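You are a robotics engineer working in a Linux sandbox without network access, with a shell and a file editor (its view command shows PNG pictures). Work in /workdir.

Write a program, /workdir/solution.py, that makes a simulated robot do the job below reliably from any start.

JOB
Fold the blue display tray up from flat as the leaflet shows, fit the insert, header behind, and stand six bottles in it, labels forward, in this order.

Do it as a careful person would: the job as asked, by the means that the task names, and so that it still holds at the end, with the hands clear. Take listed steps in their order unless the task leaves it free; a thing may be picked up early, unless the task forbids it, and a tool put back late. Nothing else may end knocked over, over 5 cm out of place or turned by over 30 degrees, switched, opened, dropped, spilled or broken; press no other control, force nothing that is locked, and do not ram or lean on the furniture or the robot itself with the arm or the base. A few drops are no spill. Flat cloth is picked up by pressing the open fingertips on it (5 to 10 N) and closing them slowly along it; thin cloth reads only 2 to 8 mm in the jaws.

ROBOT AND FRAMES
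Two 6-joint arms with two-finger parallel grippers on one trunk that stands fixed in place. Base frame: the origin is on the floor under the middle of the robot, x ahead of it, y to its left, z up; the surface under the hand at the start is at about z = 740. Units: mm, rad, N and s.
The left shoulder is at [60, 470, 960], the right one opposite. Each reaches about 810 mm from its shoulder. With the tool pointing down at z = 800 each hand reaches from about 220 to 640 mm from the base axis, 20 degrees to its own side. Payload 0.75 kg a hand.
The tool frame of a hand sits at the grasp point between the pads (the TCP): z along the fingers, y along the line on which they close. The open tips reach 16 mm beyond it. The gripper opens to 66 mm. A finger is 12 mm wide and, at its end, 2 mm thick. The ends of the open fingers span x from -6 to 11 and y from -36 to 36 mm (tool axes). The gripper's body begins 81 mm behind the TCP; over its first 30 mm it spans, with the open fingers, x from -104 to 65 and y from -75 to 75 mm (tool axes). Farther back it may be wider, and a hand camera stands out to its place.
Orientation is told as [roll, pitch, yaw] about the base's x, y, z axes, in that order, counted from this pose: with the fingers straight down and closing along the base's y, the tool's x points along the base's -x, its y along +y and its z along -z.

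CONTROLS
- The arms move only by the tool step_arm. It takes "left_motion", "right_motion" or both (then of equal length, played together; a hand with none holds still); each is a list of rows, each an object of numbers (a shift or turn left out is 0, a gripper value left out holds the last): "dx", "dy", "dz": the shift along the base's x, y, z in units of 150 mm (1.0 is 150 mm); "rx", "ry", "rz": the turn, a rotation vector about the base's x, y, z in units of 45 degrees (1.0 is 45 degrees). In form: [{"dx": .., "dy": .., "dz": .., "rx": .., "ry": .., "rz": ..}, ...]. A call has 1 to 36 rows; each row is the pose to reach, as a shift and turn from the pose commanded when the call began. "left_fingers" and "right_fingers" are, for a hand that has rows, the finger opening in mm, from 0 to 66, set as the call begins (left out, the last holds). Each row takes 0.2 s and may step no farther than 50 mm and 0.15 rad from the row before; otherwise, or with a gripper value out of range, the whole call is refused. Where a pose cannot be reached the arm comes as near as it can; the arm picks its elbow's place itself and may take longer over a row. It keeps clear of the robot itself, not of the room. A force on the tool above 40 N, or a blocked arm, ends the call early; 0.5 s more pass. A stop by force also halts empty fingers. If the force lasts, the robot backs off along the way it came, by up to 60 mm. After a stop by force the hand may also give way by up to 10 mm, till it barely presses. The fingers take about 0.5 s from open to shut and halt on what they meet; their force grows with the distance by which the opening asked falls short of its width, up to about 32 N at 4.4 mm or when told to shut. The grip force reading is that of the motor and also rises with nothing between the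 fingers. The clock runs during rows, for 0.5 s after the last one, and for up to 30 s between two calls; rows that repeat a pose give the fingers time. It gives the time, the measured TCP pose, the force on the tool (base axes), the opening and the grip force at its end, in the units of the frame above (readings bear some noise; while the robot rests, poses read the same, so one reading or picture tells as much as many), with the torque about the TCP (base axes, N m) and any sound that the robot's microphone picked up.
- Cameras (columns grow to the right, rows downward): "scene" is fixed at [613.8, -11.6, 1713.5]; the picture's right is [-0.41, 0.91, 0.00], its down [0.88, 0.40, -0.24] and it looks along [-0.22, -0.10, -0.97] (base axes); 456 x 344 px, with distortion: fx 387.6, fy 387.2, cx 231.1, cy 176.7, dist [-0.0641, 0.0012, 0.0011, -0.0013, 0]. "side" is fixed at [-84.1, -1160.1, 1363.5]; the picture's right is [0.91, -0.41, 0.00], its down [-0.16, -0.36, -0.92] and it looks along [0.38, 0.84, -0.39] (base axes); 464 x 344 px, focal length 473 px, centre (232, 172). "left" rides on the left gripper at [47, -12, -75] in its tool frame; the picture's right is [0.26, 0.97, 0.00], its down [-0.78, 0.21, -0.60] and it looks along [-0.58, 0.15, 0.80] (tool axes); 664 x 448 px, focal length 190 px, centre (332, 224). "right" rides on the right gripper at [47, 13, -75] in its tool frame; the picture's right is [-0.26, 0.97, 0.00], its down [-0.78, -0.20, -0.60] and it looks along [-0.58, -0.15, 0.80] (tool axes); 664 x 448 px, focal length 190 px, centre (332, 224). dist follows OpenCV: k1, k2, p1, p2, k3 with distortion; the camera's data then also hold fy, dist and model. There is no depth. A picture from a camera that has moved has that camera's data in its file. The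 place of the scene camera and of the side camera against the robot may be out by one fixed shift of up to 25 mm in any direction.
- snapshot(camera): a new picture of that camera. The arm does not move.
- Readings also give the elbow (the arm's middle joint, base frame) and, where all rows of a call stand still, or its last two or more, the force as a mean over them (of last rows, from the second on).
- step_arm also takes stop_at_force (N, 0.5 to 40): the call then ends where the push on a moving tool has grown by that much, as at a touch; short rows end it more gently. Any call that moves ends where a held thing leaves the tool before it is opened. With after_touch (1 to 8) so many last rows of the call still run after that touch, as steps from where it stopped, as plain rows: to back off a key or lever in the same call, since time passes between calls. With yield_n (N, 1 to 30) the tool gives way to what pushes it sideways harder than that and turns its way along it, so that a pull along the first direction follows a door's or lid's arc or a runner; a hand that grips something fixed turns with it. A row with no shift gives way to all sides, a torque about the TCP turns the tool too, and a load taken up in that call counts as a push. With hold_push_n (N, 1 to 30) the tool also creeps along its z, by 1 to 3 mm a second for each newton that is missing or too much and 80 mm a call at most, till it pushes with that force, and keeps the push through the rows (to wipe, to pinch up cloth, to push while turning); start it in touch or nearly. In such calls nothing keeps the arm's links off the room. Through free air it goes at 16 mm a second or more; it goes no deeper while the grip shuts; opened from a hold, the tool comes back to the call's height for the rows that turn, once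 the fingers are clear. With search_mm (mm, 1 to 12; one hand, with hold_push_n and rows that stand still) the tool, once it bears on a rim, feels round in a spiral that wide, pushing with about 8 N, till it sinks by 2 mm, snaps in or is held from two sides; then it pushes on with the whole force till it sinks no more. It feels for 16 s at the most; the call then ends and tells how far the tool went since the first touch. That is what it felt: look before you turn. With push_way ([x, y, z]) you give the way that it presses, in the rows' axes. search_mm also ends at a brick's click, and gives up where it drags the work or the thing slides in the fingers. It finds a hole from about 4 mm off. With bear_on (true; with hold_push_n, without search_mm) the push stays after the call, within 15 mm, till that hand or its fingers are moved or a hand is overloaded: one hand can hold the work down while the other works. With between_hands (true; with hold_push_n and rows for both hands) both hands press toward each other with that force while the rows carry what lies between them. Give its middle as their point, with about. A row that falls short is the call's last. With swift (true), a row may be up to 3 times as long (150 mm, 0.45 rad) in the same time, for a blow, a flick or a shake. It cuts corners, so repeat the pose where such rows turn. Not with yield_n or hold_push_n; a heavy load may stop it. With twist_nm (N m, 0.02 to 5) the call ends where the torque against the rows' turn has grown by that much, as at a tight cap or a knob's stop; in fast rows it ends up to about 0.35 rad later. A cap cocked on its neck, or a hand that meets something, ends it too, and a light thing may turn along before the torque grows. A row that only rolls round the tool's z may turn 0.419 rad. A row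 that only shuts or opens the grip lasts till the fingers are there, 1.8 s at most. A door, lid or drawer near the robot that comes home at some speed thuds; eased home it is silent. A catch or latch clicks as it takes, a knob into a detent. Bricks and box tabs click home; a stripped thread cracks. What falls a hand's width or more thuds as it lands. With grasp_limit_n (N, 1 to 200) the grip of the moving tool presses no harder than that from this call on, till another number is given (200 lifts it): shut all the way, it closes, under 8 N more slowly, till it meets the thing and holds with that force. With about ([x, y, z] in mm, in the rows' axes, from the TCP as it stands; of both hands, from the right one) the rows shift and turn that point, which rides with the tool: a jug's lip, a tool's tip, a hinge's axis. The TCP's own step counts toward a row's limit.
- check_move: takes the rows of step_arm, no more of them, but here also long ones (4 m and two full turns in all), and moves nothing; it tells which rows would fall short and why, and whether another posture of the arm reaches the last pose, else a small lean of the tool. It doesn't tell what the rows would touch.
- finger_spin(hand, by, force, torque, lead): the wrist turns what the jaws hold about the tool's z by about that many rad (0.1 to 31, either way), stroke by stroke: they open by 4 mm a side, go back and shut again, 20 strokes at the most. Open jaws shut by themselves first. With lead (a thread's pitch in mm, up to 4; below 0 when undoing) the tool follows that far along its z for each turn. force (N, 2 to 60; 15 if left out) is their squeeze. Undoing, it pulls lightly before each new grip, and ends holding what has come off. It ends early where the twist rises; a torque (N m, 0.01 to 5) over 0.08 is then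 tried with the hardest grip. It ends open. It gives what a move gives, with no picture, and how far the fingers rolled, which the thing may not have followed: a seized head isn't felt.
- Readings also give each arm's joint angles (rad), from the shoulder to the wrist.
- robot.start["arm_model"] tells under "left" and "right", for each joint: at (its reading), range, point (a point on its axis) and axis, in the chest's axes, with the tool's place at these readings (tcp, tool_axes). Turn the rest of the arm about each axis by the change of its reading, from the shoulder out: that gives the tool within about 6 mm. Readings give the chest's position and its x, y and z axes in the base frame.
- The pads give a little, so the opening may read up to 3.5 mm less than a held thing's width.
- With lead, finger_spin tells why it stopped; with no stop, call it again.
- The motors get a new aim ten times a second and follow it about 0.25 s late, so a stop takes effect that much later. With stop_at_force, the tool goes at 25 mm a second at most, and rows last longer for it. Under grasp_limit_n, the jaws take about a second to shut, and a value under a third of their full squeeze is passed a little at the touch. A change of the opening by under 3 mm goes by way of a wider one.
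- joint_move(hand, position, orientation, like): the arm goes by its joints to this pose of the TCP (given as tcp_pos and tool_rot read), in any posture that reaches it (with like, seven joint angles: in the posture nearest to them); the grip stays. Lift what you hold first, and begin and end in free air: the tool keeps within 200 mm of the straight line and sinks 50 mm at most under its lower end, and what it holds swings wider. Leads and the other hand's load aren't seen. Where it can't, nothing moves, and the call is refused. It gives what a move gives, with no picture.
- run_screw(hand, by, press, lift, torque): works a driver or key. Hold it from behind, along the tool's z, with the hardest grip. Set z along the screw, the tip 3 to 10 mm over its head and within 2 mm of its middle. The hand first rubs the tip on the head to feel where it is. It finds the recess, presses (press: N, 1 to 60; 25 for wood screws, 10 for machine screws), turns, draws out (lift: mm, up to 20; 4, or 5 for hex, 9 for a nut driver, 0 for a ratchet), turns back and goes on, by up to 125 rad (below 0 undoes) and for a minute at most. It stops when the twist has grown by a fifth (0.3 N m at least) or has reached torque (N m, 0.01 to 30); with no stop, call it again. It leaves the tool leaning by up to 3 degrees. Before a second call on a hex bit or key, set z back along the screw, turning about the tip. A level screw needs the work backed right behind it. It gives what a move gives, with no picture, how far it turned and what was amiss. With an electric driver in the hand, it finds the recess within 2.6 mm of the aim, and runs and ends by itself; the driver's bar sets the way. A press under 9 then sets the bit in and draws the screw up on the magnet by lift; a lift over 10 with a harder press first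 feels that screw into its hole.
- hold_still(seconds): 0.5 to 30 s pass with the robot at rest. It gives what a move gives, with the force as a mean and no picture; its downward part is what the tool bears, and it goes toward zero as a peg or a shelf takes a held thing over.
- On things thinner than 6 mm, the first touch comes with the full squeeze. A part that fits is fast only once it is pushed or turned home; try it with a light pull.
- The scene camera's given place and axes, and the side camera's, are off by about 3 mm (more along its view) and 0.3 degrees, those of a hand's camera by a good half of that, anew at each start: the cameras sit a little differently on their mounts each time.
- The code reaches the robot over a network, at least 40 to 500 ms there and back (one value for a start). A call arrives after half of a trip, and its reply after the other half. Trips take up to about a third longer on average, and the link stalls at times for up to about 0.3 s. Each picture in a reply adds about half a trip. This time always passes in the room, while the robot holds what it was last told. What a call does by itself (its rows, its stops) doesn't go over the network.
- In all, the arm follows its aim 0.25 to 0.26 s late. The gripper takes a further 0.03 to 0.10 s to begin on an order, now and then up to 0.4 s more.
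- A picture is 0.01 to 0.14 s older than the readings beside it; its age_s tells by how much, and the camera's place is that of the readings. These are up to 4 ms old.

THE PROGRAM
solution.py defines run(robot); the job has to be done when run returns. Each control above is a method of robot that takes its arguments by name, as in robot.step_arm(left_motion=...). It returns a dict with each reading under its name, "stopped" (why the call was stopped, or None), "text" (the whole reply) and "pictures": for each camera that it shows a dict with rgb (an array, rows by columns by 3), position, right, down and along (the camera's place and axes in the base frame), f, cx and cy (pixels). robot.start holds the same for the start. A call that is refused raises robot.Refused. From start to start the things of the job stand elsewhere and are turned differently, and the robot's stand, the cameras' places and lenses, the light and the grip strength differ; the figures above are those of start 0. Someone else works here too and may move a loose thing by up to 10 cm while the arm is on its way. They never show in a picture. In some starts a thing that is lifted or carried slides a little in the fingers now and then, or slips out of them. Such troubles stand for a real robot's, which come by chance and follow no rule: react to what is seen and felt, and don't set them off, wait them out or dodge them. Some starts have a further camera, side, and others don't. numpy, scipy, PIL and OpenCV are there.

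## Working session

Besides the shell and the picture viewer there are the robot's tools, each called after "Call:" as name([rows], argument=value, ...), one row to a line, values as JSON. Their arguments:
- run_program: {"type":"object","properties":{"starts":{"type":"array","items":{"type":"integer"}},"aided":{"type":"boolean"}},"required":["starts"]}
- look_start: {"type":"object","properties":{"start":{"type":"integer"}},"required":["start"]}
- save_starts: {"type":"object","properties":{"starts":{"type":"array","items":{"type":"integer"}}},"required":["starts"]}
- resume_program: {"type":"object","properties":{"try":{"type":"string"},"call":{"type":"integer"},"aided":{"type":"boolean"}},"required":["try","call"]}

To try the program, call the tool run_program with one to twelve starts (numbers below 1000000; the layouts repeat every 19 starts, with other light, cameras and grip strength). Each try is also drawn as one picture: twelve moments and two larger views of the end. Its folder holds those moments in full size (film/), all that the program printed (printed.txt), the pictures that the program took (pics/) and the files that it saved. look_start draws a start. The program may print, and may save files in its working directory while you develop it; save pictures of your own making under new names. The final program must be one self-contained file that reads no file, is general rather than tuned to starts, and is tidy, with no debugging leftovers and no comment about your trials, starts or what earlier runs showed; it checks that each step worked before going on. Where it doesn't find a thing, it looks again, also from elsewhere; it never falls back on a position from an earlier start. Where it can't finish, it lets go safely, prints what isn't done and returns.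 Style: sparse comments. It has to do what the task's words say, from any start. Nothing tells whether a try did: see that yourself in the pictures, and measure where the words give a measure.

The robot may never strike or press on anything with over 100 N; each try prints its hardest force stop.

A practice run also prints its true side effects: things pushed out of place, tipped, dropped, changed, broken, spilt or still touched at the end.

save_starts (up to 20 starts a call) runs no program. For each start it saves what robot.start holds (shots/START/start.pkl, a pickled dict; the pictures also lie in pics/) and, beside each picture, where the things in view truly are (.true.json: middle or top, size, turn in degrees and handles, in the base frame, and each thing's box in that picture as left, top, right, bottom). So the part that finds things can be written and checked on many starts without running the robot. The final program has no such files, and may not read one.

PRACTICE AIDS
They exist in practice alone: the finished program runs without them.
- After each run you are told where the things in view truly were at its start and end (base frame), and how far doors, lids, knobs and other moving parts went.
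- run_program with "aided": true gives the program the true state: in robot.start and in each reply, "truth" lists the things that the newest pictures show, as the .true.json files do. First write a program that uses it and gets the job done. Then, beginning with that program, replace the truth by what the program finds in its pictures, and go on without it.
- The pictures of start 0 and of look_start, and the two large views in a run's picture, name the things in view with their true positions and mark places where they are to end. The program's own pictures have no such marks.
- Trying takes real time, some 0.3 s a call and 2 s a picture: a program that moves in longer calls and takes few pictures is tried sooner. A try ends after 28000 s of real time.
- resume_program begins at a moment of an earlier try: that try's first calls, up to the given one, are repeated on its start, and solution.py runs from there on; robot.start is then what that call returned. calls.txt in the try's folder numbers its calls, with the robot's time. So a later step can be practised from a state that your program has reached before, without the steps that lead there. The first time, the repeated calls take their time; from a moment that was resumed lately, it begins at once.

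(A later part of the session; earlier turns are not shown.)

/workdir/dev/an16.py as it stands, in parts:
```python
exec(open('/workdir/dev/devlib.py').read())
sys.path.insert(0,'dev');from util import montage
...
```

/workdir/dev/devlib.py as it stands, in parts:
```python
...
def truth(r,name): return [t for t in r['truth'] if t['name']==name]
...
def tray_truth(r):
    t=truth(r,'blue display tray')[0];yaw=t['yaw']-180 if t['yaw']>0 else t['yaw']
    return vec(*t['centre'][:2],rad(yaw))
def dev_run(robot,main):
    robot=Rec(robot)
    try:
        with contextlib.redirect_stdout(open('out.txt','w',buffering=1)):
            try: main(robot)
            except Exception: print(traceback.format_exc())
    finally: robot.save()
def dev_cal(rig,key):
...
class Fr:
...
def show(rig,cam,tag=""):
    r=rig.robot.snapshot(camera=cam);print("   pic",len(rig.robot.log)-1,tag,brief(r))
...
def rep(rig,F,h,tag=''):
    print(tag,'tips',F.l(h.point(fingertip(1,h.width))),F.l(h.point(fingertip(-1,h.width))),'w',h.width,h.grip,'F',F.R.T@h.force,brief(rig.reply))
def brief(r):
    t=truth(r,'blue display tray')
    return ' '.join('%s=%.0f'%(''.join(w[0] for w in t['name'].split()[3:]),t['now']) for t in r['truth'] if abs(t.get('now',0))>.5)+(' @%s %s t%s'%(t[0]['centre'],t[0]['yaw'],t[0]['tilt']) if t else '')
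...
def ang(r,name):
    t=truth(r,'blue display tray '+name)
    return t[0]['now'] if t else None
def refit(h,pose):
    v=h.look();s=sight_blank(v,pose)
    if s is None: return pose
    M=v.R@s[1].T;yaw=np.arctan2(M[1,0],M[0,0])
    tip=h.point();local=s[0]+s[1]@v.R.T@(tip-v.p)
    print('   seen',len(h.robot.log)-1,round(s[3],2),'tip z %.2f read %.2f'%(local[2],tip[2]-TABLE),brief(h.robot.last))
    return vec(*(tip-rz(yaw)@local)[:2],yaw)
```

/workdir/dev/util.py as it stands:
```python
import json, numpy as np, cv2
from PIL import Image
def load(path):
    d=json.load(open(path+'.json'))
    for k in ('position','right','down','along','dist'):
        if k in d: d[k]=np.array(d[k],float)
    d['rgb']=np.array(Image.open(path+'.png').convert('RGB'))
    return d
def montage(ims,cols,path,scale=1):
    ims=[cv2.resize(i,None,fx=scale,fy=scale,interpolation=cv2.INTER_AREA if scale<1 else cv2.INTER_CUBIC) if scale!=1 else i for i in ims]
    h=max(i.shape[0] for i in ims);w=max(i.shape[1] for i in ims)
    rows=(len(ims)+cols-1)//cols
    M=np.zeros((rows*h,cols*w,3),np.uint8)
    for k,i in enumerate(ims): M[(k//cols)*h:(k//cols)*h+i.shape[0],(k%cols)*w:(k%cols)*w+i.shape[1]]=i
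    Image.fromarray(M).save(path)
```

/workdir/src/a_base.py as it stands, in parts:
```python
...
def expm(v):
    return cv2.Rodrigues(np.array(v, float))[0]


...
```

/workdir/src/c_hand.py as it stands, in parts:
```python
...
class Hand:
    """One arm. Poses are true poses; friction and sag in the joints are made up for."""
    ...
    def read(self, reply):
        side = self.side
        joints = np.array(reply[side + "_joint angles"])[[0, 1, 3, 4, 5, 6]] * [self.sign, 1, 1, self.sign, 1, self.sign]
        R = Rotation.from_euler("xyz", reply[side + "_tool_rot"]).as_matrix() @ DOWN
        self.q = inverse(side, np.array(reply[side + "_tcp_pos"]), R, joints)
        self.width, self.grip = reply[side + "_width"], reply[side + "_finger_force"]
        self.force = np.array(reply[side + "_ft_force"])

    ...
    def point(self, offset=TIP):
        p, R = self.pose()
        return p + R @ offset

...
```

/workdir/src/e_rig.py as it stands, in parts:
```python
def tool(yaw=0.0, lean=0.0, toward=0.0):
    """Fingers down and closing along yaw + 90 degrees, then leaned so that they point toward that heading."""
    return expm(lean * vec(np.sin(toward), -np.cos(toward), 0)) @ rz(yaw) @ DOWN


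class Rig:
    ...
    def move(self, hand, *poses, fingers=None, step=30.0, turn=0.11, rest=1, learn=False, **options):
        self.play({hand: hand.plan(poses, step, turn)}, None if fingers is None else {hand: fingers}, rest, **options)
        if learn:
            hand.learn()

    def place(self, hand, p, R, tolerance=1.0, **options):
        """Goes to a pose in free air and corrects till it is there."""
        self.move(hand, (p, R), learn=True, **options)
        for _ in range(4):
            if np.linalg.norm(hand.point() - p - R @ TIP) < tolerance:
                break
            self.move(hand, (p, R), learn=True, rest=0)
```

```bash
cd /workdir; python3 - <<'E'
import json,glob,numpy as np
for s in (5,9,11):
    T={}
    for f in glob.glob(f'shots/{s}/pics/*.true.json'):
        for t in json.load(open(f))['things']: T[t['name']]=t
    print(s,[(n[18:],[int(v) for v in t['centre'][:2]]) for n,t in T.items() if 'wall' in n and 'top' not in n and 'inner' not in n])
E
python3 - <<'E'
import sys;sys.path.insert(0,'/workdir/dev')
from util import *
import glob
ims=[]
for s,c in ((4,'left'),(4,'right'),(9,'right'),(9,'side')):
    try: ims.append(load(f'/workdir/shots/{s}/pics/000_{c}')['rgb'])
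    except Exception as e: print(e)
montage(ims,2,'/workdir/pics/a.png')
E
```

```text
5 [('back wall', [355, -104]), ('right outer wall', [378, 35]), ('front wall', [502, -31]), ('left outer wall', [480, -170])]
9 [('back wall', [383, -152]), ('right outer wall', [444, -25]), ('left outer wall', [483, -250]), ('front wall', [545, -123])]
11 [('back wall', [370, -48]), ('left outer wall', [417, -181]), ('right outer wall', [481, 39]), ('front wall', [528, -94])]
```

View /workdir/pics/a.png

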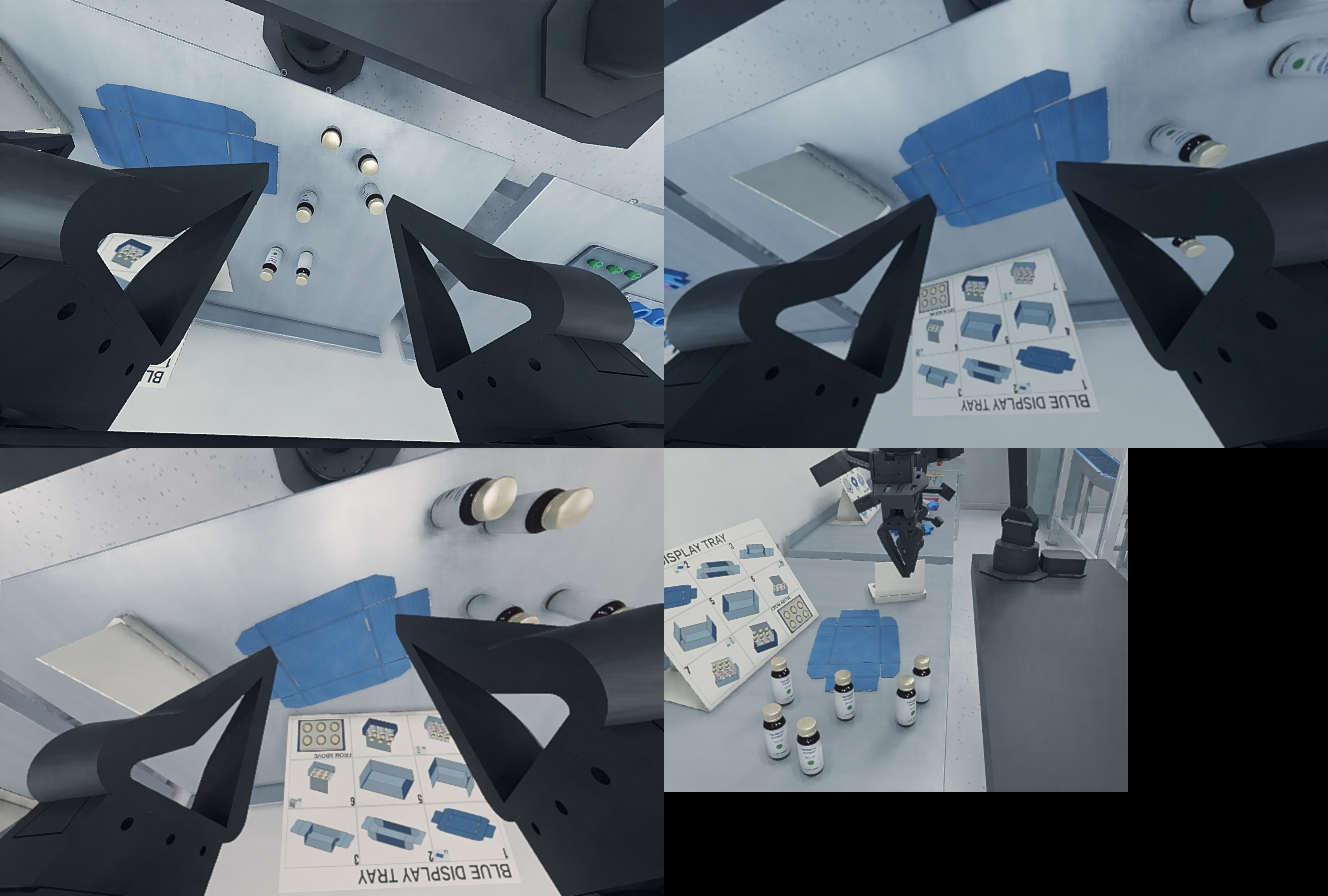

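```bash
cd /workdir; cat >> dev/devlib.py <<'E'
def keep(rig,name,**more):
    st={h.side:{k:v for k,v in h.__dict__.items() if k!='robot'} for h in rig.hands}
    pickle.dump((st,more),open(f'/workdir/dev/state_{name}.pkl','wb'));print('## state',name,'after call',len(rig.robot.log)-1)
def restore(robot,name):
    st,more=pickle.load(open(f'/workdir/dev/state_{name}.pkl','rb'))
    rig=Rig.__new__(Rig);rig.robot=robot;rig.reply=robot.start;rig.hands=[]
    for side in ('left','right'):
        h=Hand.__new__(Hand);h.__dict__.update(st[side]);h.robot=robot;h.read(robot.start);rig.hands.append(h)
    rig.left,rig.right=rig.hands
    return rig,more
E
cat > solution.py <<'E'
exec(open('/workdir/dev/devlib.py').read())
def run(robot): dev_run(robot,main)
def corner(s,w,side): return vec(4+5.1*side,s*w/2,16.15)
def edge_state(L,a,h,roll):
    b=a*np.cos(roll); c=a*a+h*h+2*a*h*np.sin(roll)-L*L
    w=b+np.sqrt(b*b-c)
    return w,np.arctan2(w*np.sin(roll)+h*np.cos(roll),w*np.cos(roll)-h*np.sin(roll)-a)
def wall(rig,H,F,sy,x,pitch):
    name='front wall' if sy<0 else 'back wall'
    o=F.w(x,58.45*sy,0);n=F.R[:,1]*sy;t=np.cross(n,UP)
    base=expm(np.cross(UP,F.R[:,0])*pitch)@tool(F.yaw+np.pi)
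    s=-int(np.sign(base[:,1]@n));side=np.sign(-base[2,0])
    L=47.55;a=66-L-1.5
    def at(z,roll,w,u=-a):
        R=expm(t*roll)@base
        return o+n*u+UP*(z+2.4*max(np.sin(roll),0))-R@corner(s,w,side),R
    def say(tag):
        P=[H.point(corner(k,H.width,side))-o for k in (s,-s)]
        print(tag,'in %.1f %.1f out %.1f %.1f'%(P[0]@n,P[0][2],P[1]@n,P[1][2]),'w',H.width,H.grip,brief(rig.reply))
    H.push=vec(0,0,0)
    rig.move(H,at(25,-.028,66),fingers=66,learn=True,grasp_limit_n=200)
    rig.place(H,*at(6,-.028,66))
    H.contact=corner(s,66,side);H.push=vec(0,0,-14)
    for cyc in range(5):
        rig.move(H,at(2.1,-.028,66),fingers=66,grasp_limit_n=200);say('down')
        th=rad(ang(rig.reply,name))
        if th>rad(50): break
        h=L*np.sin(th);w=edge_state(L,a,h,0)[0]
        rig.move(H,at(2.1,-.028,w),fingers=35,grasp_limit_n=10,rest=6);say('close')
        for rolls in ((.1,.2),(.3,.4),(.5,.62)):
            rig.move(H,*[at(2.1,r,edge_state(L,a,h,r)[0]) for r in rolls],turn=.04);say('roll %.2f pred %.0f %.0f'%(rolls[-1],*(edge_state(L,a,h,rolls[-1])*vec(1,57.3))))
            if ang(rig.reply,name)<3: break
        rig.move(H,at(2.1,rolls[-1],66),fingers=66,grasp_limit_n=200,rest=2);say('open')
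        if ang(rig.reply,name)<3: break
    H.push=vec(0,0,0);rig.move(H,at(10,0,66));
    if ang(rig.reply,name)<40: rig.move(H,at(70,0,66));return False
    def about(roll,depth=8,u=0):
        R=expm(t*roll)@base
        return o+UP*.8+n*u+expm(t*roll)@UP*depth-R@corner(0,0,side),R
    rig.move(H,about(-.2,12,5),learn=True);say('straddle')
    rig.move(H,about(-.2,12),fingers=0,grasp_limit_n=20,rest=6);say('pinch')
    for r in (0,.25,.45): rig.move(H,about(r,12),turn=.06);say('bend %.2f'%r)
    show(rig,'left')
    rig.move(H,about(0.05,12),turn=.06);say('back')
    rig.move(H,about(0.05,12),fingers=30,grasp_limit_n=200,rest=2);say('free')
    rig.move(H,about(0,75));say('up')
    return True
def main(robot):
    rig=Rig(robot);L,R=rig.hands
    pose=dev_cal(rig,3);F=Fr(pose)
    rig.move(L,(vec(330,300,1000),DOWN))
    def press(pose,z): F=Fr(pose);Rr=tool(F.yaw+np.pi);return F.w(50,0,z)-Rr@TIP,Rr
    rig.move(R,press(pose,40),learn=True);rig.place(R,*press(pose,6));R.push=vec(0,0,-10);R.contact=TIP
    rig.move(R,press(pose,2));goal=vec(390,-90,rad(-90))
    rig.move(R,press(goal,2),step=10,turn=.04);rep(rig,Fr(goal),R,'dragged')
    R.push=vec(0,0,0);rig.move(R,press(goal,10),press(goal,50),learn=True);pose=refit(R,goal);print(pose,np.degrees(pose[2]))
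    keep(rig,'a',pose=pose)
    rig.move(L,(vec(390,150,960),tool(-np.pi/2,.5,-np.pi/2)));show(rig,'left')
    if not wall(rig,R,Fr(pose),-1,30,.2): return
    show(rig,'left');show(rig,'right');pose=refit(R,pose);print(pose,np.degrees(pose[2]))
    wall(rig,R,Fr(pose),1,30,.2)
    show(rig,'left');show(rig,'right');keep(rig,'b',pose=pose)
E
```

```text
(no output)
```

Call:
run_program(starts=[3], aided=true)

```text
start 3: the program ran to its end; ended at 34 s after 25 calls; force stops 0; side effects: none; picture: runs/019_start3/film.png
truly, at the start (base frame, mm): blue display tray middle [487.0, -71.0, 741.0], turned -87.0 degrees; white display insert middle [516.0, -433.0, 802.0], turned 2.0 degrees; syrup bottle middle [324.0, 217.0, 788.0], turned -32.0 degrees; syrup bottle middle [388.0, 225.0, 788.0], turned -173.0 degrees; syrup bottle middle [580.0, 168.0, 788.0], turned -96.0 degrees; syrup bottle middle [357.0, 319.0, 788.0], turned 163.0 degrees; syrup bottle middle [515.0, 201.0, 788.0], turned -149.0 degrees; syrup bottle middle [532.0, 288.0, 788.0], turned 38.0 degrees; blue display tray front wall middle [404.0, -74.0, 741.0], turned to -0.0 degrees (shut 90.0, open 0.0); blue display tray left front ear middle [401.0, 39.0, 741.0], turned to -0.0 degrees (shut 90.0, open 0.0); blue display tray right front ear middle [411.0, -188.0, 741.0], turned to 0.0 degrees (shut 90.0, open 0.0); blue display tray left inner wall middle [479.0, 95.0, 741.0], turned to -0.0 degrees (shut 90.0, open 0.0); blue display tray left outer wall middle [481.0, 44.0, 741.0], turned to 0.0 degrees (shut 90.0, open 0.0); blue display tray left wall top middle [480.0, 70.0, 741.0], turned to -0.0 degrees (shut 90.0, open 0.0); blue display tray right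 outer wall middle [492.0, -185.0, 741.0], turned to 0.0 degrees (shut 90.0, open 0.0); blue display tray right wall top middle [493.0, -211.0, 741.0], turned to -0.0 degrees (shut 90.0, open 0.0)
truly, at the end (base frame, mm): blue display tray middle [403.0, -93.0, 741.0], turned -91.0 degrees; white display insert middle [516.0, -433.0, 802.0], turned 2.0 degrees; syrup bottle middle [324.0, 217.0, 788.0], turned -32.0 degrees; syrup bottle middle [388.0, 225.0, 788.0], turned -173.0 degrees; syrup bottle middle [580.0, 168.0, 788.0], turned -96.0 degrees; syrup bottle middle [357.0, 319.0, 788.0], turned 163.0 degrees; syrup bottle middle [515.0, 201.0, 788.0], turned -149.0 degrees; syrup bottle middle [532.0, 288.0, 788.0], turned 38.0 degrees; blue display tray front wall middle [321.0, -91.0, 741.0], turned to 0.3 degrees (shut 90.0, open 0.0); blue display tray right front ear middle [320.0, -205.0, 741.0], turned to 0.1 degrees (shut 90.0, open 0.0); blue display tray right outer wall middle [401.0, -207.0, 741.0], turned to 0.3 degrees (shut 90.0, open 0.0); blue display tray right wall top middle [400.0, -233.0, 741.0], turned to 0.0 degrees (shut 90.0, open 0.0); blue display tray left front ear middle [325.0, 23.0, 741.0], turned to 0.6 degrees (shut 90.0, open 0.0); blue display tray right inner wall middle [399.0, -259.0, 741.0], turned to 0.0 degrees (shut 90.0, open 0.0); blue display tray left outer wall middle [406.0, 21.0, 741.0], turned to 0.3 degrees (shut 90.0, open 0.0); blue display tray back wall middle [485.0, -95.0, 741.0], turned to 0.2 degrees (shut 90.0, open 0.0)
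truly, parts that move: blue display tray front wall turns from 90 (shut) to 0 (open) degrees: -0 at the start, -0 to 0.5 on the way, 0.3 at the end; blue display tray left front ear turns from 90 (shut) to 0 (open) degrees: -0 at the start, -0 to 0.6 on the way, 0.6 at the end; blue display tray right front ear turns from 90 (shut) to 0 (open) degrees: 0 at the start, 0 to 0.1 on the way, 0.1 at the end; blue display tray left inner wall turns from 90 (shut) to 0 (open) degrees: -0 at the start, -0 to -0 on the way, -0 at the end; blue display tray left outer wall turns from 90 (shut) to 0 (open) degrees: 0 at the start, 0 to 0.3 on the way, 0.3 at the end; blue display tray left wall top turns from 90 (shut) to 0 (open) degrees: -0 at the start, -0 to -0 on the way, -0 at the end; blue display tray right outer wall turns from 90 (shut) to 0 (open) degrees: 0 at the start, 0 to 0.3 on the way, 0.3 at the end; blue display tray right wall top turns from 90 (shut) to 0 (open) degrees: -0 at the start, -0 to -0 on the way, 0 at the end
```

```bash
cd /workdir; ./o
```

```text
== /workdir/runs/019_start3
dragged tips [ 53.9 -23.8   2.3] [54.6 41.2  2.8] w 65.0 0.1 F [-3.   8.3 11.5]  @[407.0, -94.0, 741.0] -91.0 t0
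   seen 11 0.98 tip z 49.23 read 49.57  @[404.0, -94.0, 741.0] -92.0 t0
[405.9 -90.5  -1.6] -91.13275461689268
## state a after call 11
   pic 13   @[404.0, -94.0, 741.0] -92.0 t0
down in -15.1 1.5 out 50.7 0.1 w 65.8 0.0 lfe=1 @[404.0, -94.0, 741.0] -92.0 t0
close in -14.7 1.6 out 46.7 -0.0 w 61.5 9.4  @[404.0, -94.0, 741.0] -92.0 t0
roll 0.20 pred 64 16 in -9.8 2.1 out 32.7 10.7 w 43.3 1.1  @[400.0, -95.0, 741.0] -92.0 t0
open in -13.7 2.0 out 49.9 15.4 w 65.0 0.0 lfe=1 @[403.0, -93.0, 741.0] -91.0 t0
```

```bash
cd /workdir; cut -c1-420 runs/018_start3/out.txt; cut -c1-300 runs/017_start3/out.txt | head -30
```

```text
== 0 0 0 10
   seen 3 0.95 tip z 24.65 read 24.20  @[487.0, -71.0, 741.0] -87.0 t0
close [   1.1 -106.     0.5] [  0.7 -42.    2.3] 64.0 8.0 0.1
[(0.02, 3.3, 64.2, 3.2), (0.06, 6.2, 63.9, 5.6), (0.08, 0.3, 61.5, 6.9)]
left at 0.5
   seen 16 0.95 tip z 30.13 read 30.08  @[480.0, -74.0, 741.0] -87.0 t0
== 70 0 0 10
   seen 18 0.97 tip z 23.17 read 23.30  @[480.0, -74.0, 741.0] -87.0 t0
close [  71.1 -105.5    0.7] [ 70.9 -42.7   2.4] 62.8 9.2 0.6
[(0.02, 4.0, 62.5, 3.3), (0.06, 7.0, 62.4, 5.9), (0.08, 8.3, 62.2, 6.8), (0.1, 10.2, 62.1, 8.6), (0.12, 12.1, 62.3, 10.2), (0.14, 13.2, 62.0, 11.0), (0.17, 15.8, 62.0, 13.3), (0.2, 1.2, 52.7, 13.1), (0.25, 1.2, 52.9, 15.6), (0.3, 1.2, 52.8, 18.4), (0.4, 1.2, 52.8, 23.5)]
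left at 1.2
   seen 38 0.95 tip z 29.71 read 30.00 fw=1 @[476.0, -76.0, 741.0] -87.0 t0
== 20 0.3 0 10
   seen 40 0.95 tip z 24.60 read 25.43 fw=1 @[476.0, -76.0, 741.0] -87.0 t0
close [  39.6 -106.8    0.5] [ 20.2 -45.4   2.2] 64.4 9.6 0.9
[(0.02, 4.4, 64.1, 3.3), (0.06, 7.6, 64.0, 5.8), (0.08, 9.8, 63.7, 7.9), (0.1, 10.5, 63.7, 8.4), (0.12, 12.3, 64.1, 9.7), (0.14, 13.7, 64.0, 11.1), (0.17, 15.9, 63.2, 13.2), (0.2, 2.0, 52.9, 12.5), (0.25, 2.0, 52.8, 15.5), (0.3, 2.0, 52.9, 18.1), (0.4, 2.0, 52.7, 23.3)]
left at 2.0
   seen 60 0.95 tip z 27.42 read 28.37 fw=2 @[472.0, -79.0, 741.0] -87.0 t0
== 20 0 0.2 10
   seen 62 0.98 tip z 23.51 read 23.99 fw=2 @[472.0, -79.0, 741.0] -87.0 t0
close [  20.5 -104.9    1.3] [ 20.1 -41.5   3. ] 63.5 9.1 2.0
[(0.02, 5.4, 63.5, 4.5), (0.06, 8.8, 63.1, 7.0), (0.08, 10.0, 63.3, 8.1), (0.1, 11.5, 63.3, 9.3), (0.12, 13.3, 62.9, 10.7), (0.14, 15.0, 63.1, 11.9), (0.17, 17.3, 63.0, 13.9), (0.2, 19.7, 62.5, 16.0), (0.25, 23.4, 62.1, 18.8), (0.3, 27.3, 61.4, 21.6), (0.4, 34.6, 58.1, 26.9)]
   pic 81  fw=34 @[471.0, -79.0, 741.0] -87.0 t0
left at 12.4
hold
   seen 4 0.98 tip z 6.93 read 6.79  @[487.0, -71.0, 741.0] -87.0 t0
close [  20.4 -106.9    0.5] [ 20.3 -45.6   2.3] 61.3 9.5 [-0.5 -1.1 23.7] 0.3
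0.04 [  20.7 -106.8    4.8] [ 20.4 -45.6   2.5] 61.2 9.2 [ 1.6 -3.4 22.1] 5.3
0.04 [  20.7 -106.8    4.9] [ 20.4 -45.7   2.5] 61.1 8.8 [ 0.9 -2.5 22. ] 5.4
0.04 [  20.7 -106.8    4.9] [ 20.4 -45.7   2.5] 61.1 8.4 [ 1.8 -2.3 22. ] 5.5
0.04 [  20.7 -106.6    4.9] [ 20.4 -45.7   2.4] 61.0 8.3 [ 1.3 -2.4 21.7] 5.5
0.06 [  20.8 -106.4    5.8] [ 20.5 -45.5   2.3] 61.0 7.9 [ 1.1 -2.6 23.1] 6.8
0.08 [  21.  -106.4    7.2] [ 20.5 -45.7   2.6] 60.9 7.7 [ 0.9 -3.4 21.5] 8.1
0.09 [  20.9 -106.3    8.1] [ 20.5 -45.7   2.5] 60.9 7.2 [ 2.1 -2.9 22.1] 9.1
0.1 [  20.8 -106.4    8.6] [ 20.4 -45.8   2.4] 60.9 9.8 [ 2.1 -1.3 21. ] 9.8
0.11 [  20.7 -106.3    9. ] [ 20.3 -45.8   2.6] 60.9 9.2 [ 3.1 -2.5 21.7] 10.3
0.12 [  20.8 -105.9    9.5] [ 20.4 -45.5   2.3] 60.8 8.7 [ 2.6 -3.7 21.7] 11.1
0.13 [  20.9 -101.     9.6] [ 20.5 -46.7   2.6] 54.7 0.5 [ 0.4  1.1 20. ] 0.1
left at 0.2
   seen 24 0.97 tip z 48.73 read 48.07  @[486.0, -71.0, 741.0] -87.0 t0
fast
   seen 27 0.98 tip z 9.36 read 9.41  @[486.0, -71.0, 741.0] -87.0 t0
close [  19.3 -106.8    0.4] [ 19.1 -43.3   2.2] 63.6 9.9 [ 0.1 -1.9 24. ] 0.0
0.3 [ 20.2 -94.9  17.6] [ 19.9 -46.4   2.9] 50.7 0.0 [ 0.1  0.9 18.3] 0.1
   !! 36 stopped in row 1 (right hand): the force on the tool passed its limit at 40 N (the readings are from after the stop); the commanded pose is now the measured one ['stopped in row 1 (right hand): the force on the tool passed its limit at 40 N (the readings are from after the stop); the comman
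left at 0.2
   seen 38 0.97 tip z 59.16 read 59.37  @[483.0, -72.0, 741.0] -87.0 t0
pos
   seen 41 0.93 tip z 10.77 read 10.64  @[483.0, -72.0, 741.0] -87.0 t0
close [  19.9 -107.5    0.4] [ 19.8 -46.4   3.3] 61.2 0.1 [ 0.3  0.8 26.9] 0.2
0.05 [  20.3 -107.7    4.2] [ 19.9 -47.1   2.5] 60.6 0.0 [ 2.4 -4.1 22. ] 0.2
0.1 [  20.1 -107.6    7.2] [ 19.7 -47.    2.4] 60.8 0.1 [ 4.3 -4.3 22.5] 0.2
0.15 [  20.1 -107.4   10. ] [ 19.9 -47.1   2.4] 60.8 0.1 [ 3.  -4.3 21.9] 0.2
0.2 [  20.  -106.5   13.2] [ 19.9 -46.9   2.6] 60.5 0.0 [ 0.8 -2.1 21.7] 0.2
```

```bash
cd /workdir; cat > solution.py <<'E'
exec(open('/workdir/dev/devlib.py').read())
def run(robot): dev_run(robot,main)
def corner(s,w,side): return vec(4+5.1*side,s*w/2,16.15)
def trial(rig,H,F,sy,x,pitch,mode,lim):
    name='front wall' if sy<0 else 'back wall'
    o=F.w(x,58.45*sy,0);n=F.R[:,1]*sy;t=np.cross(n,UP)
    base=expm(np.cross(UP,F.R[:,0])*pitch)@tool(F.yaw+np.pi)
    s=-int(np.sign(base[:,1]@n));side=np.sign(-base[2,0])
    L=47.55;a=66-L-1.5
    def at(z,roll,w,u=-a):
        R=expm(t*roll)@base
        return o+n*u+UP*(z+2.4*max(np.sin(roll),0))-R@corner(s,w,side),R
    out=[]
    def say(tag):
        P=[H.point(corner(k,H.width,side))-o for k in (s,-s)];th=ang(rig.reply,name)
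        out.append('%s[%.0f %.1f %.1f w%.1f g%.0f]'%(tag,th,P[0][2],P[1][2]-L*np.sin(rad(th)),H.width,H.grip))
    H.push=vec(0,0,0)
    rig.move(H,at(12,-.028,66),fingers=66,learn=True,grasp_limit_n=200)
    rig.place(H,*at(5,-.028,66))
    H.contact=corner(s,66,side);H.push=vec(0,0,-14)
    if mode==2: H.contact=corner(-s*.2,66,side);H.push=vec(0,0,-26)
    rig.move(H,at(1.8,-.028,66))
    rig.move(H,at(1.8,-.028,64),fingers=56,grasp_limit_n=lim,rest=5);say('c');w=H.width
    if mode==1:
        H.contact=corner(-s*.5,66,side);H.push=vec(0,0,-26);rig.move(H,at(1.8,-.04,w));say('p')
    H.contact=corner(s,66,side);H.push=vec(0,0,-14)
    for r in (.02,.08,.14):
        rig.move(H,at(1.8,r,w),turn=.04);say('')
        if ang(rig.reply,name)<1.5: break
    rig.move(H,at(1.8,-.01,w),turn=.06)
    H.push=vec(0,0,0);rig.move(H,at(10,0,66),fingers=66,grasp_limit_n=200)
    print(mode,lim,pitch,' '.join(out),ang(rig.reply,name))
    rig.move(H,at(30,0,66))
def main(robot):
    rig,m=restore(robot,'a');L,R=rig.hands;pose=m['pose']
    for mode,lim,pitch in ((0,10,.1),(1,10,.1),(2,10,.1),(0,6,.1),(1,6,.1),(2,14,.1),(0,14,.1),(1,10,.3),(2,10,.3)):
        trial(rig,R,Fr(pose),-1,30,pitch,mode,lim)
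        with contextlib.redirect_stdout(None): pose=refit(R,pose)
E
```

```text
(no output)
```

Call:
resume_program(try="019_start3", call=11, aided=true)

```text
start 3: the program ran to its end; ended at 140 s after 115 calls; force stops 1, the hardest at 43 N; side effects: none; picture: runs/020_start3/film.png
truly, at the start (base frame, mm): blue display tray middle [487.0, -71.0, 741.0], turned -87.0 degrees; white display insert middle [516.0, -433.0, 802.0], turned 2.0 degrees; syrup bottle middle [324.0, 217.0, 788.0], turned -32.0 degrees; syrup bottle middle [388.0, 225.0, 788.0], turned -173.0 degrees; syrup bottle middle [580.0, 168.0, 788.0], turned -96.0 degrees; syrup bottle middle [357.0, 319.0, 788.0], turned 163.0 degrees; syrup bottle middle [515.0, 201.0, 788.0], turned -149.0 degrees; syrup bottle middle [532.0, 288.0, 788.0], turned 38.0 degrees; blue display tray front wall middle [404.0, -74.0, 741.0], turned to -0.0 degrees (shut 90.0, open 0.0); blue display tray left front ear middle [401.0, 39.0, 741.0], turned to -0.0 degrees (shut 90.0, open 0.0); blue display tray right front ear middle [411.0, -188.0, 741.0], turned to 0.0 degrees (shut 90.0, open 0.0); blue display tray left inner wall middle [479.0, 95.0, 741.0], turned to -0.0 degrees (shut 90.0, open 0.0); blue display tray left outer wall middle [481.0, 44.0, 741.0], turned to 0.0 degrees (shut 90.0, open 0.0); blue display tray left wall top middle [480.0, 70.0, 741.0], turned to -0.0 degrees (shut 90.0, open 0.0); blue display tray right outer wall middle [492.0, -185.0, 741.0], turned to 0.0 degrees (shut 90.0, open 0.0); blue display tray right wall top middle [493.0, -211.0, 741.0], turned to -0.0 degrees (shut 90.0, open 0.0)
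truly, at the end (base frame, mm): blue display tray middle [395.0, -93.0, 741.0], turned -92.0 degrees; white display insert middle [516.0, -433.0, 802.0], turned 2.0 degrees; syrup bottle middle [324.0, 217.0, 788.0], turned -32.0 degrees; syrup bottle middle [388.0, 225.0, 788.0], turned -173.0 degrees; syrup bottle middle [580.0, 168.0, 788.0], turned -96.0 degrees; syrup bottle middle [357.0, 319.0, 788.0], turned 163.0 degrees; syrup bottle middle [515.0, 201.0, 788.0], turned -149.0 degrees; syrup bottle middle [532.0, 288.0, 788.0], turned 38.0 degrees; blue display tray front wall middle [313.0, -91.0, 741.0], turned to -0.1 degrees (shut 90.0, open 0.0); blue display tray right front ear middle [311.0, -205.0, 741.0], turned to 0.7 degrees (shut 90.0, open 0.0); blue display tray right outer wall middle [392.0, -208.0, 741.0], turned to 0.1 degrees (shut 90.0, open 0.0); blue display tray right wall top middle [391.0, -234.0, 741.0], turned to 0.0 degrees (shut 90.0, open 0.0); blue display tray left front ear middle [318.0, 23.0, 741.0], turned to 0.4 degrees (shut 90.0, open 0.0); blue display tray back wall middle [477.0, -96.0, 741.0], turned to 0.4 degrees (shut 90.0, open 0.0); blue display tray left outer wall middle [398.0, 21.0, 741.0], turned to 0.1 degrees (shut 90.0, open 0.0); blue display tray right inner wall middle [390.0, -259.0, 741.0], turned to -0.0 degrees (shut 90.0, open 0.0)
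truly, parts that move: blue display tray front wall turns from 90 (shut) to 0 (open) degrees: -0 at the start, -0.1 to 14.4 on the way, -0.1 at the end; blue display tray left front ear turns from 90 (shut) to 0 (open) degrees: -0 at the start, -0 to 0.6 on the way, 0.4 at the end; blue display tray right front ear turns from 90 (shut) to 0 (open) degrees: 0 at the start, 0 to 0.7 on the way, 0.7 at the end; blue display tray left inner wall turns from 90 (shut) to 0 (open) degrees: -0 at the start, -0 to -0 on the way, -0 at the end; blue display tray left outer wall turns from 90 (shut) to 0 (open) degrees: 0 at the start, 0 to 0.3 on the way, 0.1 at the end; blue display tray left wall top turns from 90 (shut) to 0 (open) degrees: -0 at the start, -0 to -0 on the way, -0 at the end; blue display tray right outer wall turns from 90 (shut) to 0 (open) degrees: 0 at the start, 0 to 0.4 on the way, 0.1 at the end; blue display tray right wall top turns from 90 (shut) to 0 (open) degrees: -0 at the start, -0 to -0 on the way, 0 at the end
```

```bash
cd /workdir; W=260 ./o; head -14 runs/019_start3/calls.txt | cut -c1-100
```

```text
== /workdir/runs/020_start3
0 10 0.1 c[0 1.7 -0.2 w63.1 g10] [4 1.6 -0.4 w63.2 g9] [9 1.9 -0.0 w63.0 g9] [0 1.9 10.3 w59.4 g0] 0.0
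1 10 0.1 c[0 1.7 0.0 w62.2 g9] p[0 2.0 0.1 w59.2 g8] [4 1.8 -0.1 w58.9 g9] [8 2.0 0.1 w58.8 g8] [13 1.9 -0.2 w58.5 g7] 1.3
2 10 0.1 c[1 1.9 -0.8 w62.1 g8] [5 1.9 -1.0 w62.1 g8] [9 1.8 -1.2 w61.7 g9] [14 1.9 -1.1 w61.4 g8] 1.0
0 6 0.1 c[1 1.8 -0.7 w62.5 g7] [4 1.8 -0.8 w62.4 g7] [9 1.9 -0.7 w62.4 g6] [14 2.1 -0.5 w61.9 g5] 0.0
1 6 0.1 c[0 1.4 -0.2 w63.1 g8] p[-0 1.7 -0.3 w62.5 g6] [4 1.7 -0.3 w62.3 g5] [8 1.9 -0.1 w62.2 g4] [0 1.9 9.9 w57.0 g0] -0.0
2 14 0.1 c[0 1.6 -0.3 w62.5 g12] [4 2.0 -0.1 w62.4 g12] [9 2.0 -0.2 w62.3 g13] [0 2.0 10.3 w58.0 g0] 0.5
0 14 0.1 c[0 1.5 -0.4 w61.3 g12] [4 1.9 -0.2 w61.2 g12] [8 1.9 -0.3 w61.2 g11] [13 2.1 -0.2 w60.7 g12] 1.3
   !! 98 stopped in row 2 (right hand): the force on the tool passed its limit at 43 N (the readings are from after the stop); the commanded pose is now the measured one ['stopped in row 2 (right hand): the force on the tool passed its limit at 43 N (the readi
1 10 0.3 c[1 1.7 -0.8 w62.3 g9] p[1 2.0 -0.5 w62.1 g0] [1 1.5 2.2 w61.3 g0] 0.1
2 10 0.3 c[0 1.5 -0.2 w62.5 g7] [3 1.5 -0.1 w61.4 g10] [8 1.7 -0.0 w61.3 g9] [0 1.7 9.4 w57.9 g0] -0.1
1 1.2 s step_arm
2 5.0 s step_arm
3 6.2 s step_arm
4 7.0 s step_arm
5 7.8 s step_arm
6 8.6 s step_arm
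7 9.4 s step_arm
8 10.3 s step_arm
9 13.3 s step_arm
10 14.8 s step_arm
11 14.8 s snapshot
12 18.7 s step_arm
13 19.0 s snapshot
14 20.4 s step_arm
```

```bash
cd /workdir; cat > solution.py <<'E'
exec(open('/workdir/dev/devlib.py').read())
def run(robot): dev_run(robot,main)
def corner(s,w,side): return vec(4+5.1*side,s*w/2,16.15)
def edge_state(L,a,h,roll):
    b=a*np.cos(roll); c=a*a+h*h+2*a*h*np.sin(roll)-L*L
    w=b+np.sqrt(b*b-c)
    return w,np.arctan2(w*np.sin(roll)+h*np.cos(roll),w*np.cos(roll)-h*np.sin(roll)-a)
def wall(rig,H,F,sy,x,pitch):
    name='front wall' if sy<0 else 'back wall'
    o=F.w(x,58.45*sy,0);n=F.R[:,1]*sy;t=np.cross(n,UP)
    base=expm(np.cross(UP,F.R[:,0])*pitch)@tool(F.yaw+np.pi)
    s=-int(np.sign(base[:,1]@n));side=np.sign(-base[2,0])
    L=47.55;a=66-L-2
    def at(z,roll,w,u=-a):
        R=expm(t*roll)@base
        return o+n*u+UP*(z+2.4*max(np.sin(roll),0))-R@corner(s,w,side),R
    def say(tag):
        P=[H.point(corner(k,H.width,side))-o for k in (s,-s)]
        print(tag,'in %.1f %.1f out %.1f %.1f'%(P[0]@n,P[0][2],P[1]@n,P[1][2]),'w',H.width,H.grip,ang(rig.reply,name),truth(rig.reply,'blue display tray')[0]['centre'][:2])
    H.push=vec(0,0,0)
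    rig.move(H,at(15,-.028,66),fingers=66,learn=True,grasp_limit_n=200)
    rig.place(H,*at(5,-.028,66))
    H.contact=corner(s,66,side);H.push=vec(0,0,-14)
    def close(w,lim=9): rig.move(H,at(1.8,-.028,w),fingers=w-8,grasp_limit_n=lim,rest=4);say('close');return H.width
    def free(roll): rig.move(H,at(1.8,roll,66),fingers=66,grasp_limit_n=200,rest=0);say('free')
    def roll_to(r0,r1,h,w):
        w0=edge_state(L,a,h,0)[0]
        rig.move(H,*[at(1.8,r,edge_state(L,a,h,r)[0]-w0+w) for r in np.linspace(r0,r1,6)[1:]],turn=.05,fingers=w+edge_state(L,a,h,r1)[0]-w0-6,grasp_limit_n=9);say('roll %.2f pred %.0f %.0f'%(r1,*(edge_state(L,a,h,r1)*vec(1,57.3))))
    for k in range(4):
        rig.move(H,at(1.8,-.028,66));w=close(64)
        rig.move(H,at(1.8,.04,w),turn=.04,rest=0);say('up')
        rig.move(H,at(1.8,-.005,w),turn=.025,rest=0);say('dn');free(-.005)
        rig.move(H,at(1.8,-.028,66));w=close(64)
        roll_to(-.028,.3,0,w)
        if H.grip>3: break
        free(.3)
    else: return
    roll_to(.3,.62,0,w);free(.62)
    rig.move(H,at(1.8,-.028,66));th=rad(ang(rig.reply,name));h=L*np.sin(th)
    w=close(edge_state(L,a,h,0)[0]-2);roll_to(0,.3,h,w);roll_to(.3,.6,h,w);free(.6)
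    rig.move(H,at(1.8,0,66));H.push=vec(0,0,0);rig.move(H,at(10,0,66));
    if ang(rig.reply,name)<40: rig.move(H,at(70,0,66));return False
    def about(roll,depth=8,u=0):
        R=expm(t*roll)@base
        return o+UP*.8+n*u+expm(t*roll)@UP*depth-R@corner(0,0,side),R
    rig.move(H,about(-.2,12,5),learn=True);say('straddle')
    rig.move(H,about(-.2,12),fingers=0,grasp_limit_n=20,rest=6);say('pinch')
    for r in (0,.25,.45): rig.move(H,about(r,12),turn=.06);say('bend %.2f'%r)
    show(rig,'left')
    rig.move(H,about(0.05,12),turn=.06);say('back')
    rig.move(H,about(0.05,12),fingers=30,grasp_limit_n=200,rest=2);say('free')
    rig.move(H,about(0,75));say('up')
    return True
def main(robot):
    rig,m=restore(robot,'a');L,R=rig.hands;pose=m['pose']
    rig.move(L,(vec(390,150,960),tool(-np.pi/2,.5,-np.pi/2)))
    if not wall(rig,R,Fr(pose),-1,30,.1): return
    show(rig,'left');show(rig,'right');pose=tray_truth(robot.last);print(pose,np.degrees(pose[2]))
    with contextlib.redirect_stdout(None): pose=refit(R,pose)
    print(pose,np.degrees(pose[2]))
    wall(rig,R,Fr(pose),1,30,.1)
    show(rig,'left');show(rig,'right');keep(rig,'b',pose=pose)
E
```

```text
(no output)
```

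Call:
resume_program(try="019_start3", call=11, aided=true)

```text
start 3: the program ran to its end; ended at 68 s after 34 calls; force stops 1, the hardest at 40 N; side effects: none; picture: runs/021_start3/film.png
truly, at the start (base frame, mm): blue display tray middle [487.0, -71.0, 741.0], turned -87.0 degrees; white display insert middle [516.0, -433.0, 802.0], turned 2.0 degrees; syrup bottle middle [324.0, 217.0, 788.0], turned -32.0 degrees; syrup bottle middle [388.0, 225.0, 788.0], turned -173.0 degrees; syrup bottle middle [580.0, 168.0, 788.0], turned -96.0 degrees; syrup bottle middle [357.0, 319.0, 788.0], turned 163.0 degrees; syrup bottle middle [515.0, 201.0, 788.0], turned -149.0 degrees; syrup bottle middle [532.0, 288.0, 788.0], turned 38.0 degrees; blue display tray front wall middle [404.0, -74.0, 741.0], turned to -0.0 degrees (shut 90.0, open 0.0); blue display tray left front ear middle [401.0, 39.0, 741.0], turned to -0.0 degrees (shut 90.0, open 0.0); blue display tray right front ear middle [411.0, -188.0, 741.0], turned to 0.0 degrees (shut 90.0, open 0.0); blue display tray left inner wall middle [479.0, 95.0, 741.0], turned to -0.0 degrees (shut 90.0, open 0.0); blue display tray left outer wall middle [481.0, 44.0, 741.0], turned to 0.0 degrees (shut 90.0, open 0.0); blue display tray left wall top middle [480.0, 70.0, 741.0], turned to -0.0 degrees (shut 90.0, open 0.0); blue display tray right outer wall middle [492.0, -185.0, 741.0], turned to 0.0 degrees (shut 90.0, open 0.0); blue display tray right wall top middle [493.0, -211.0, 741.0], turned to -0.0 degrees (shut 90.0, open 0.0)
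truly, at the end (base frame, mm): blue display tray middle [419.0, -95.0, 741.0], turned -93.0 degrees; white display insert middle [516.0, -433.0, 802.0], turned 2.0 degrees; syrup bottle middle [324.0, 217.0, 788.0], turned -32.0 degrees; syrup bottle middle [388.0, 225.0, 788.0], turned -173.0 degrees; syrup bottle middle [580.0, 168.0, 788.0], turned -96.0 degrees; syrup bottle middle [357.0, 319.0, 788.0], turned 163.0 degrees; syrup bottle middle [515.0, 201.0, 788.0], turned -149.0 degrees; syrup bottle middle [532.0, 288.0, 788.0], turned 38.0 degrees; blue display tray front wall middle [339.0, -90.0, 750.0], turned to 23.4 degrees (shut 90.0, open 0.0); blue display tray right front ear middle [333.0, -204.0, 750.0], turned to 0.0 degrees (shut 90.0, open 0.0); blue display tray left front ear middle [347.0, 23.0, 750.0], turned to 0.3 degrees (shut 90.0, open 0.0); blue display tray right outer wall middle [412.0, -209.0, 741.0], turned to 0.2 degrees (shut 90.0, open 0.0); blue display tray left outer wall middle [426.0, 19.0, 741.0], turned to 0.8 degrees (shut 90.0, open 0.0); blue display tray right inner wall middle [409.0, -260.0, 741.0], turned to -0.1 degrees (shut 90.0, open 0.0); blue display tray back wall middle [501.0, -100.0, 741.0], turned to 0.0 degrees (shut 90.0, open 0.0); blue display tray left wall top middle [427.0, 45.0, 742.0], turned to -0.1 degrees (shut 90.0, open 0.0)
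truly, parts that move: blue display tray front wall turns from 90 (shut) to 0 (open) degrees: -0 at the start, -0 to 52.5 on the way, 23.4 at the end; blue display tray left front ear turns from 90 (shut) to 0 (open) degrees: -0 at the start, -0 to 0.6 on the way, 0.3 at the end; blue display tray right front ear turns from 90 (shut) to 0 (open) degrees: 0 at the start, 0 to 0 on the way, 0 at the end; blue display tray left inner wall turns from 90 (shut) to 0 (open) degrees: -0 at the start, -0 to -0 on the way, -0 at the end; blue display tray left outer wall turns from 90 (shut) to 0 (open) degrees: 0 at the start, 0 to 0.9 on the way, 0.8 at the end; blue display tray left wall top turns from 90 (shut) to 0 (open) degrees: -0 at the start, -0.1 to -0 on the way, -0.1 at the end; blue display tray right outer wall turns from 90 (shut) to 0 (open) degrees: 0 at the start, 0 to 0.8 on the way, 0.2 at the end; blue display tray right wall top turns from 90 (shut) to 0 (open) degrees: -0 at the start, -0.1 to -0 on the way, -0.1 at the end
```

```bash
cd /workdir; W=260 ./o
```

```text
== /workdir/runs/021_start3
close in -15.0 1.7 out 46.9 0.1 w 61.9 9.0 0.7 [404.0, -94.0]
up in -14.8 1.7 out 47.0 4.0 w 61.8 8.5 5.4 [404.0, -94.0]
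dn in -14.7 1.9 out 47.1 2.1 w 61.8 9.0 2.9 [404.0, -94.0]
free in -15.4 1.9 out 50.0 1.5 w 65.4 0.2 1.1 [404.0, -94.0]
close in -14.2 1.7 out 47.2 0.2 w 61.4 9.2 1.1 [403.0, -94.0]
roll 0.30 pred 63 23 in -12.0 2.4 out 39.5 18.5 w 54.0 0.1 2.5 [402.0, -94.0]
free in -14.2 2.1 out 47.9 22.1 w 65.3 0.1 2.7 [403.0, -94.0]
close in -13.5 1.7 out 47.7 0.1 w 61.2 6.1 2.6 [403.0, -94.0]
up in -13.4 1.8 out 48.0 4.4 w 61.4 5.4 7.9 [403.0, -94.0]
dn in -13.7 1.8 out 47.7 2.4 w 61.4 10.1 5.4 [403.0, -94.0]
free in -14.6 1.6 out 50.5 1.8 w 65.1 0.1 5.3 [404.0, -94.0]
close in -13.9 1.8 out 47.2 0.2 w 61.1 8.7 5.1 [403.0, -94.0]
roll 0.30 pred 63 23 in -13.4 2.2 out 43.1 19.8 w 59.2 7.3 30.2 [403.0, -94.0]
roll 0.62 pred 60 47 in -8.7 3.4 out 33.3 34.4 w 52.2 3.1 51.7 [403.0, -94.0]
   !! 26 stopped in row 1 (right hand): the force on the tool passed its limit at 40 N (the readings are from after the stop); the commanded pose is now the measured one ['stopped in row 1 (right hand): the force on the tool passed its limit at 40 N (the readi
free in -9.3 3.4 out 38.8 39.8 w 60.3 0.0 21.5 [404.0, -94.0]
close in -8.4 1.8 out 43.5 0.4 w 51.9 2.2 21.4 [403.0, -94.0]
roll 0.30 pred 58 45 in -2.8 2.3 out 38.2 15.3 w 43.0 0.9 43.5 [404.0, -94.0]
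roll 0.60 pred 53 69 in -4.8 4.2 out 28.9 27.9 w 41.2 8.2 52.5 [411.0, -95.0]
free in -13.2 3.2 out 39.9 40.2 w 64.8 0.1 23.4 [419.0, -95.0]
```

```bash
cd /workdir; cat > solution.py <<'E'
exec(open('/workdir/dev/devlib.py').read())
def run(robot): dev_run(robot,main)
def corner(s,w,side): return vec(4+5.1*side,s*w/2,16.15)
L=47.55
def span(a,th,roll): return a*np.cos(roll)+L*np.cos(th-roll)
def stuck(a,h,roll): return roll+np.arcsin(min((h+a*np.sin(roll))/L,1))
def wall(rig,H,F,sy,x,pitch):
    name='front wall' if sy<0 else 'back wall'
    o=F.w(x,58.45*sy,0);n=F.R[:,1]*sy;t=np.cross(n,UP)
    base=expm(np.cross(UP,F.R[:,0])*pitch)@tool(F.yaw+np.pi)
    s=-int(np.sign(base[:,1]@n));side=np.sign(-base[2,0])
    a=66-L-2
    def at(z,roll,w):
        R=expm(t*roll)@base
        return o-n*a+UP*(z+2.4*max(np.sin(roll),0))-R@corner(s,w,side),R
    def say(tag):
        P=[H.point(corner(k,H.width,side))-o for k in (s,-s)];T=truth(rig.reply,'blue display tray')[0]
        print(tag,'in %.1f %.1f out %.1f %.1f'%(P[0]@n,P[0][2],P[1]@n,P[1][2]),'w',H.width,H.grip,'F %.0f'%np.linalg.norm(H.force),ang(rig.reply,name),T['centre'][:2],T['tilt'])
    def seat():
        H.push=vec(0,0,0);rig.place(H,*at(5,-.028,66),fingers=66,grasp_limit_n=200)
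        H.contact=corner(s,66,side);H.push=vec(0,0,-12);rig.move(H,at(1.8,-.028,66),rest=0)
    def close(w,lim=8): rig.move(H,at(1.8,-.028,w),fingers=w-9,grasp_limit_n=lim,rest=4);say('close');return H.width
    def leave(roll):
        H.push=vec(0,0,0);rig.move(H,at(3,roll,H.width),rest=0);rig.move(H,at(8,roll,66),at(8,0,66),fingers=66,grasp_limit_n=200);say('left')
    rig.move(H,at(15,-.028,66),fingers=66,learn=True,grasp_limit_n=200)
    for k in range(5):
        seat();w=close(64)
        rig.move(H,*[at(1.8,r,w+span(a,stuck(a,0,r),r)-a-L) for r in (.1,.2)],turn=.05);say('roll')
        if H.grip>3:
            rig.move(H,*[at(1.8,r,w+span(a,stuck(a,0,r),r)-a-L) for r in (.3,.4,.5,.62)],turn=.05);say('roll')
            if H.width>56 or H.grip>2: break
        leave(.2)
    leave(.62)
    for hold in (0,0,0,0,8,0):
        th=rad(ang(rig.reply,name));h=L*np.sin(th);a=min(63-L*np.cos(th),50)
        o=Fr(tray_truth(rig.reply)).w(x,58.45*sy,0)
        seat();w=close(span(a,th,0),8);w0=w
        for r in (.3,.6):
            w=max(min(span(a,stuck(a,h,r),r),w0),20);rig.move(H,at(1.8,r,w),turn=.05,fingers=w-2);say('roll %.1f pred %.0f'%(r,57.3*stuck(a,h,r)))
        while w>12 and H.grip<6:
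            w=max(H.width-9,10);rig.move(H,at(1.8,.6,w),fingers=w,rest=2);say('sq')
        if hold: robot=rig.robot;rig.reply=robot.hold_still(seconds=hold);say('held')
        if ang(rig.reply,name)>120: show(rig,'left')
        for w in np.arange(H.width+12,60,12): rig.move(H,at(1.8,.6,w),fingers=w,rest=0)
        leave(.6)
def main(robot):
    rig,m=restore(robot,'a');L,R=rig.hands;pose=m['pose']
    rig.move(L,(vec(390,150,960),tool(-np.pi/2,.5,-np.pi/2)))
    wall(rig,R,Fr(pose),-1,30,.1)
E
```

```text
(no output)
```

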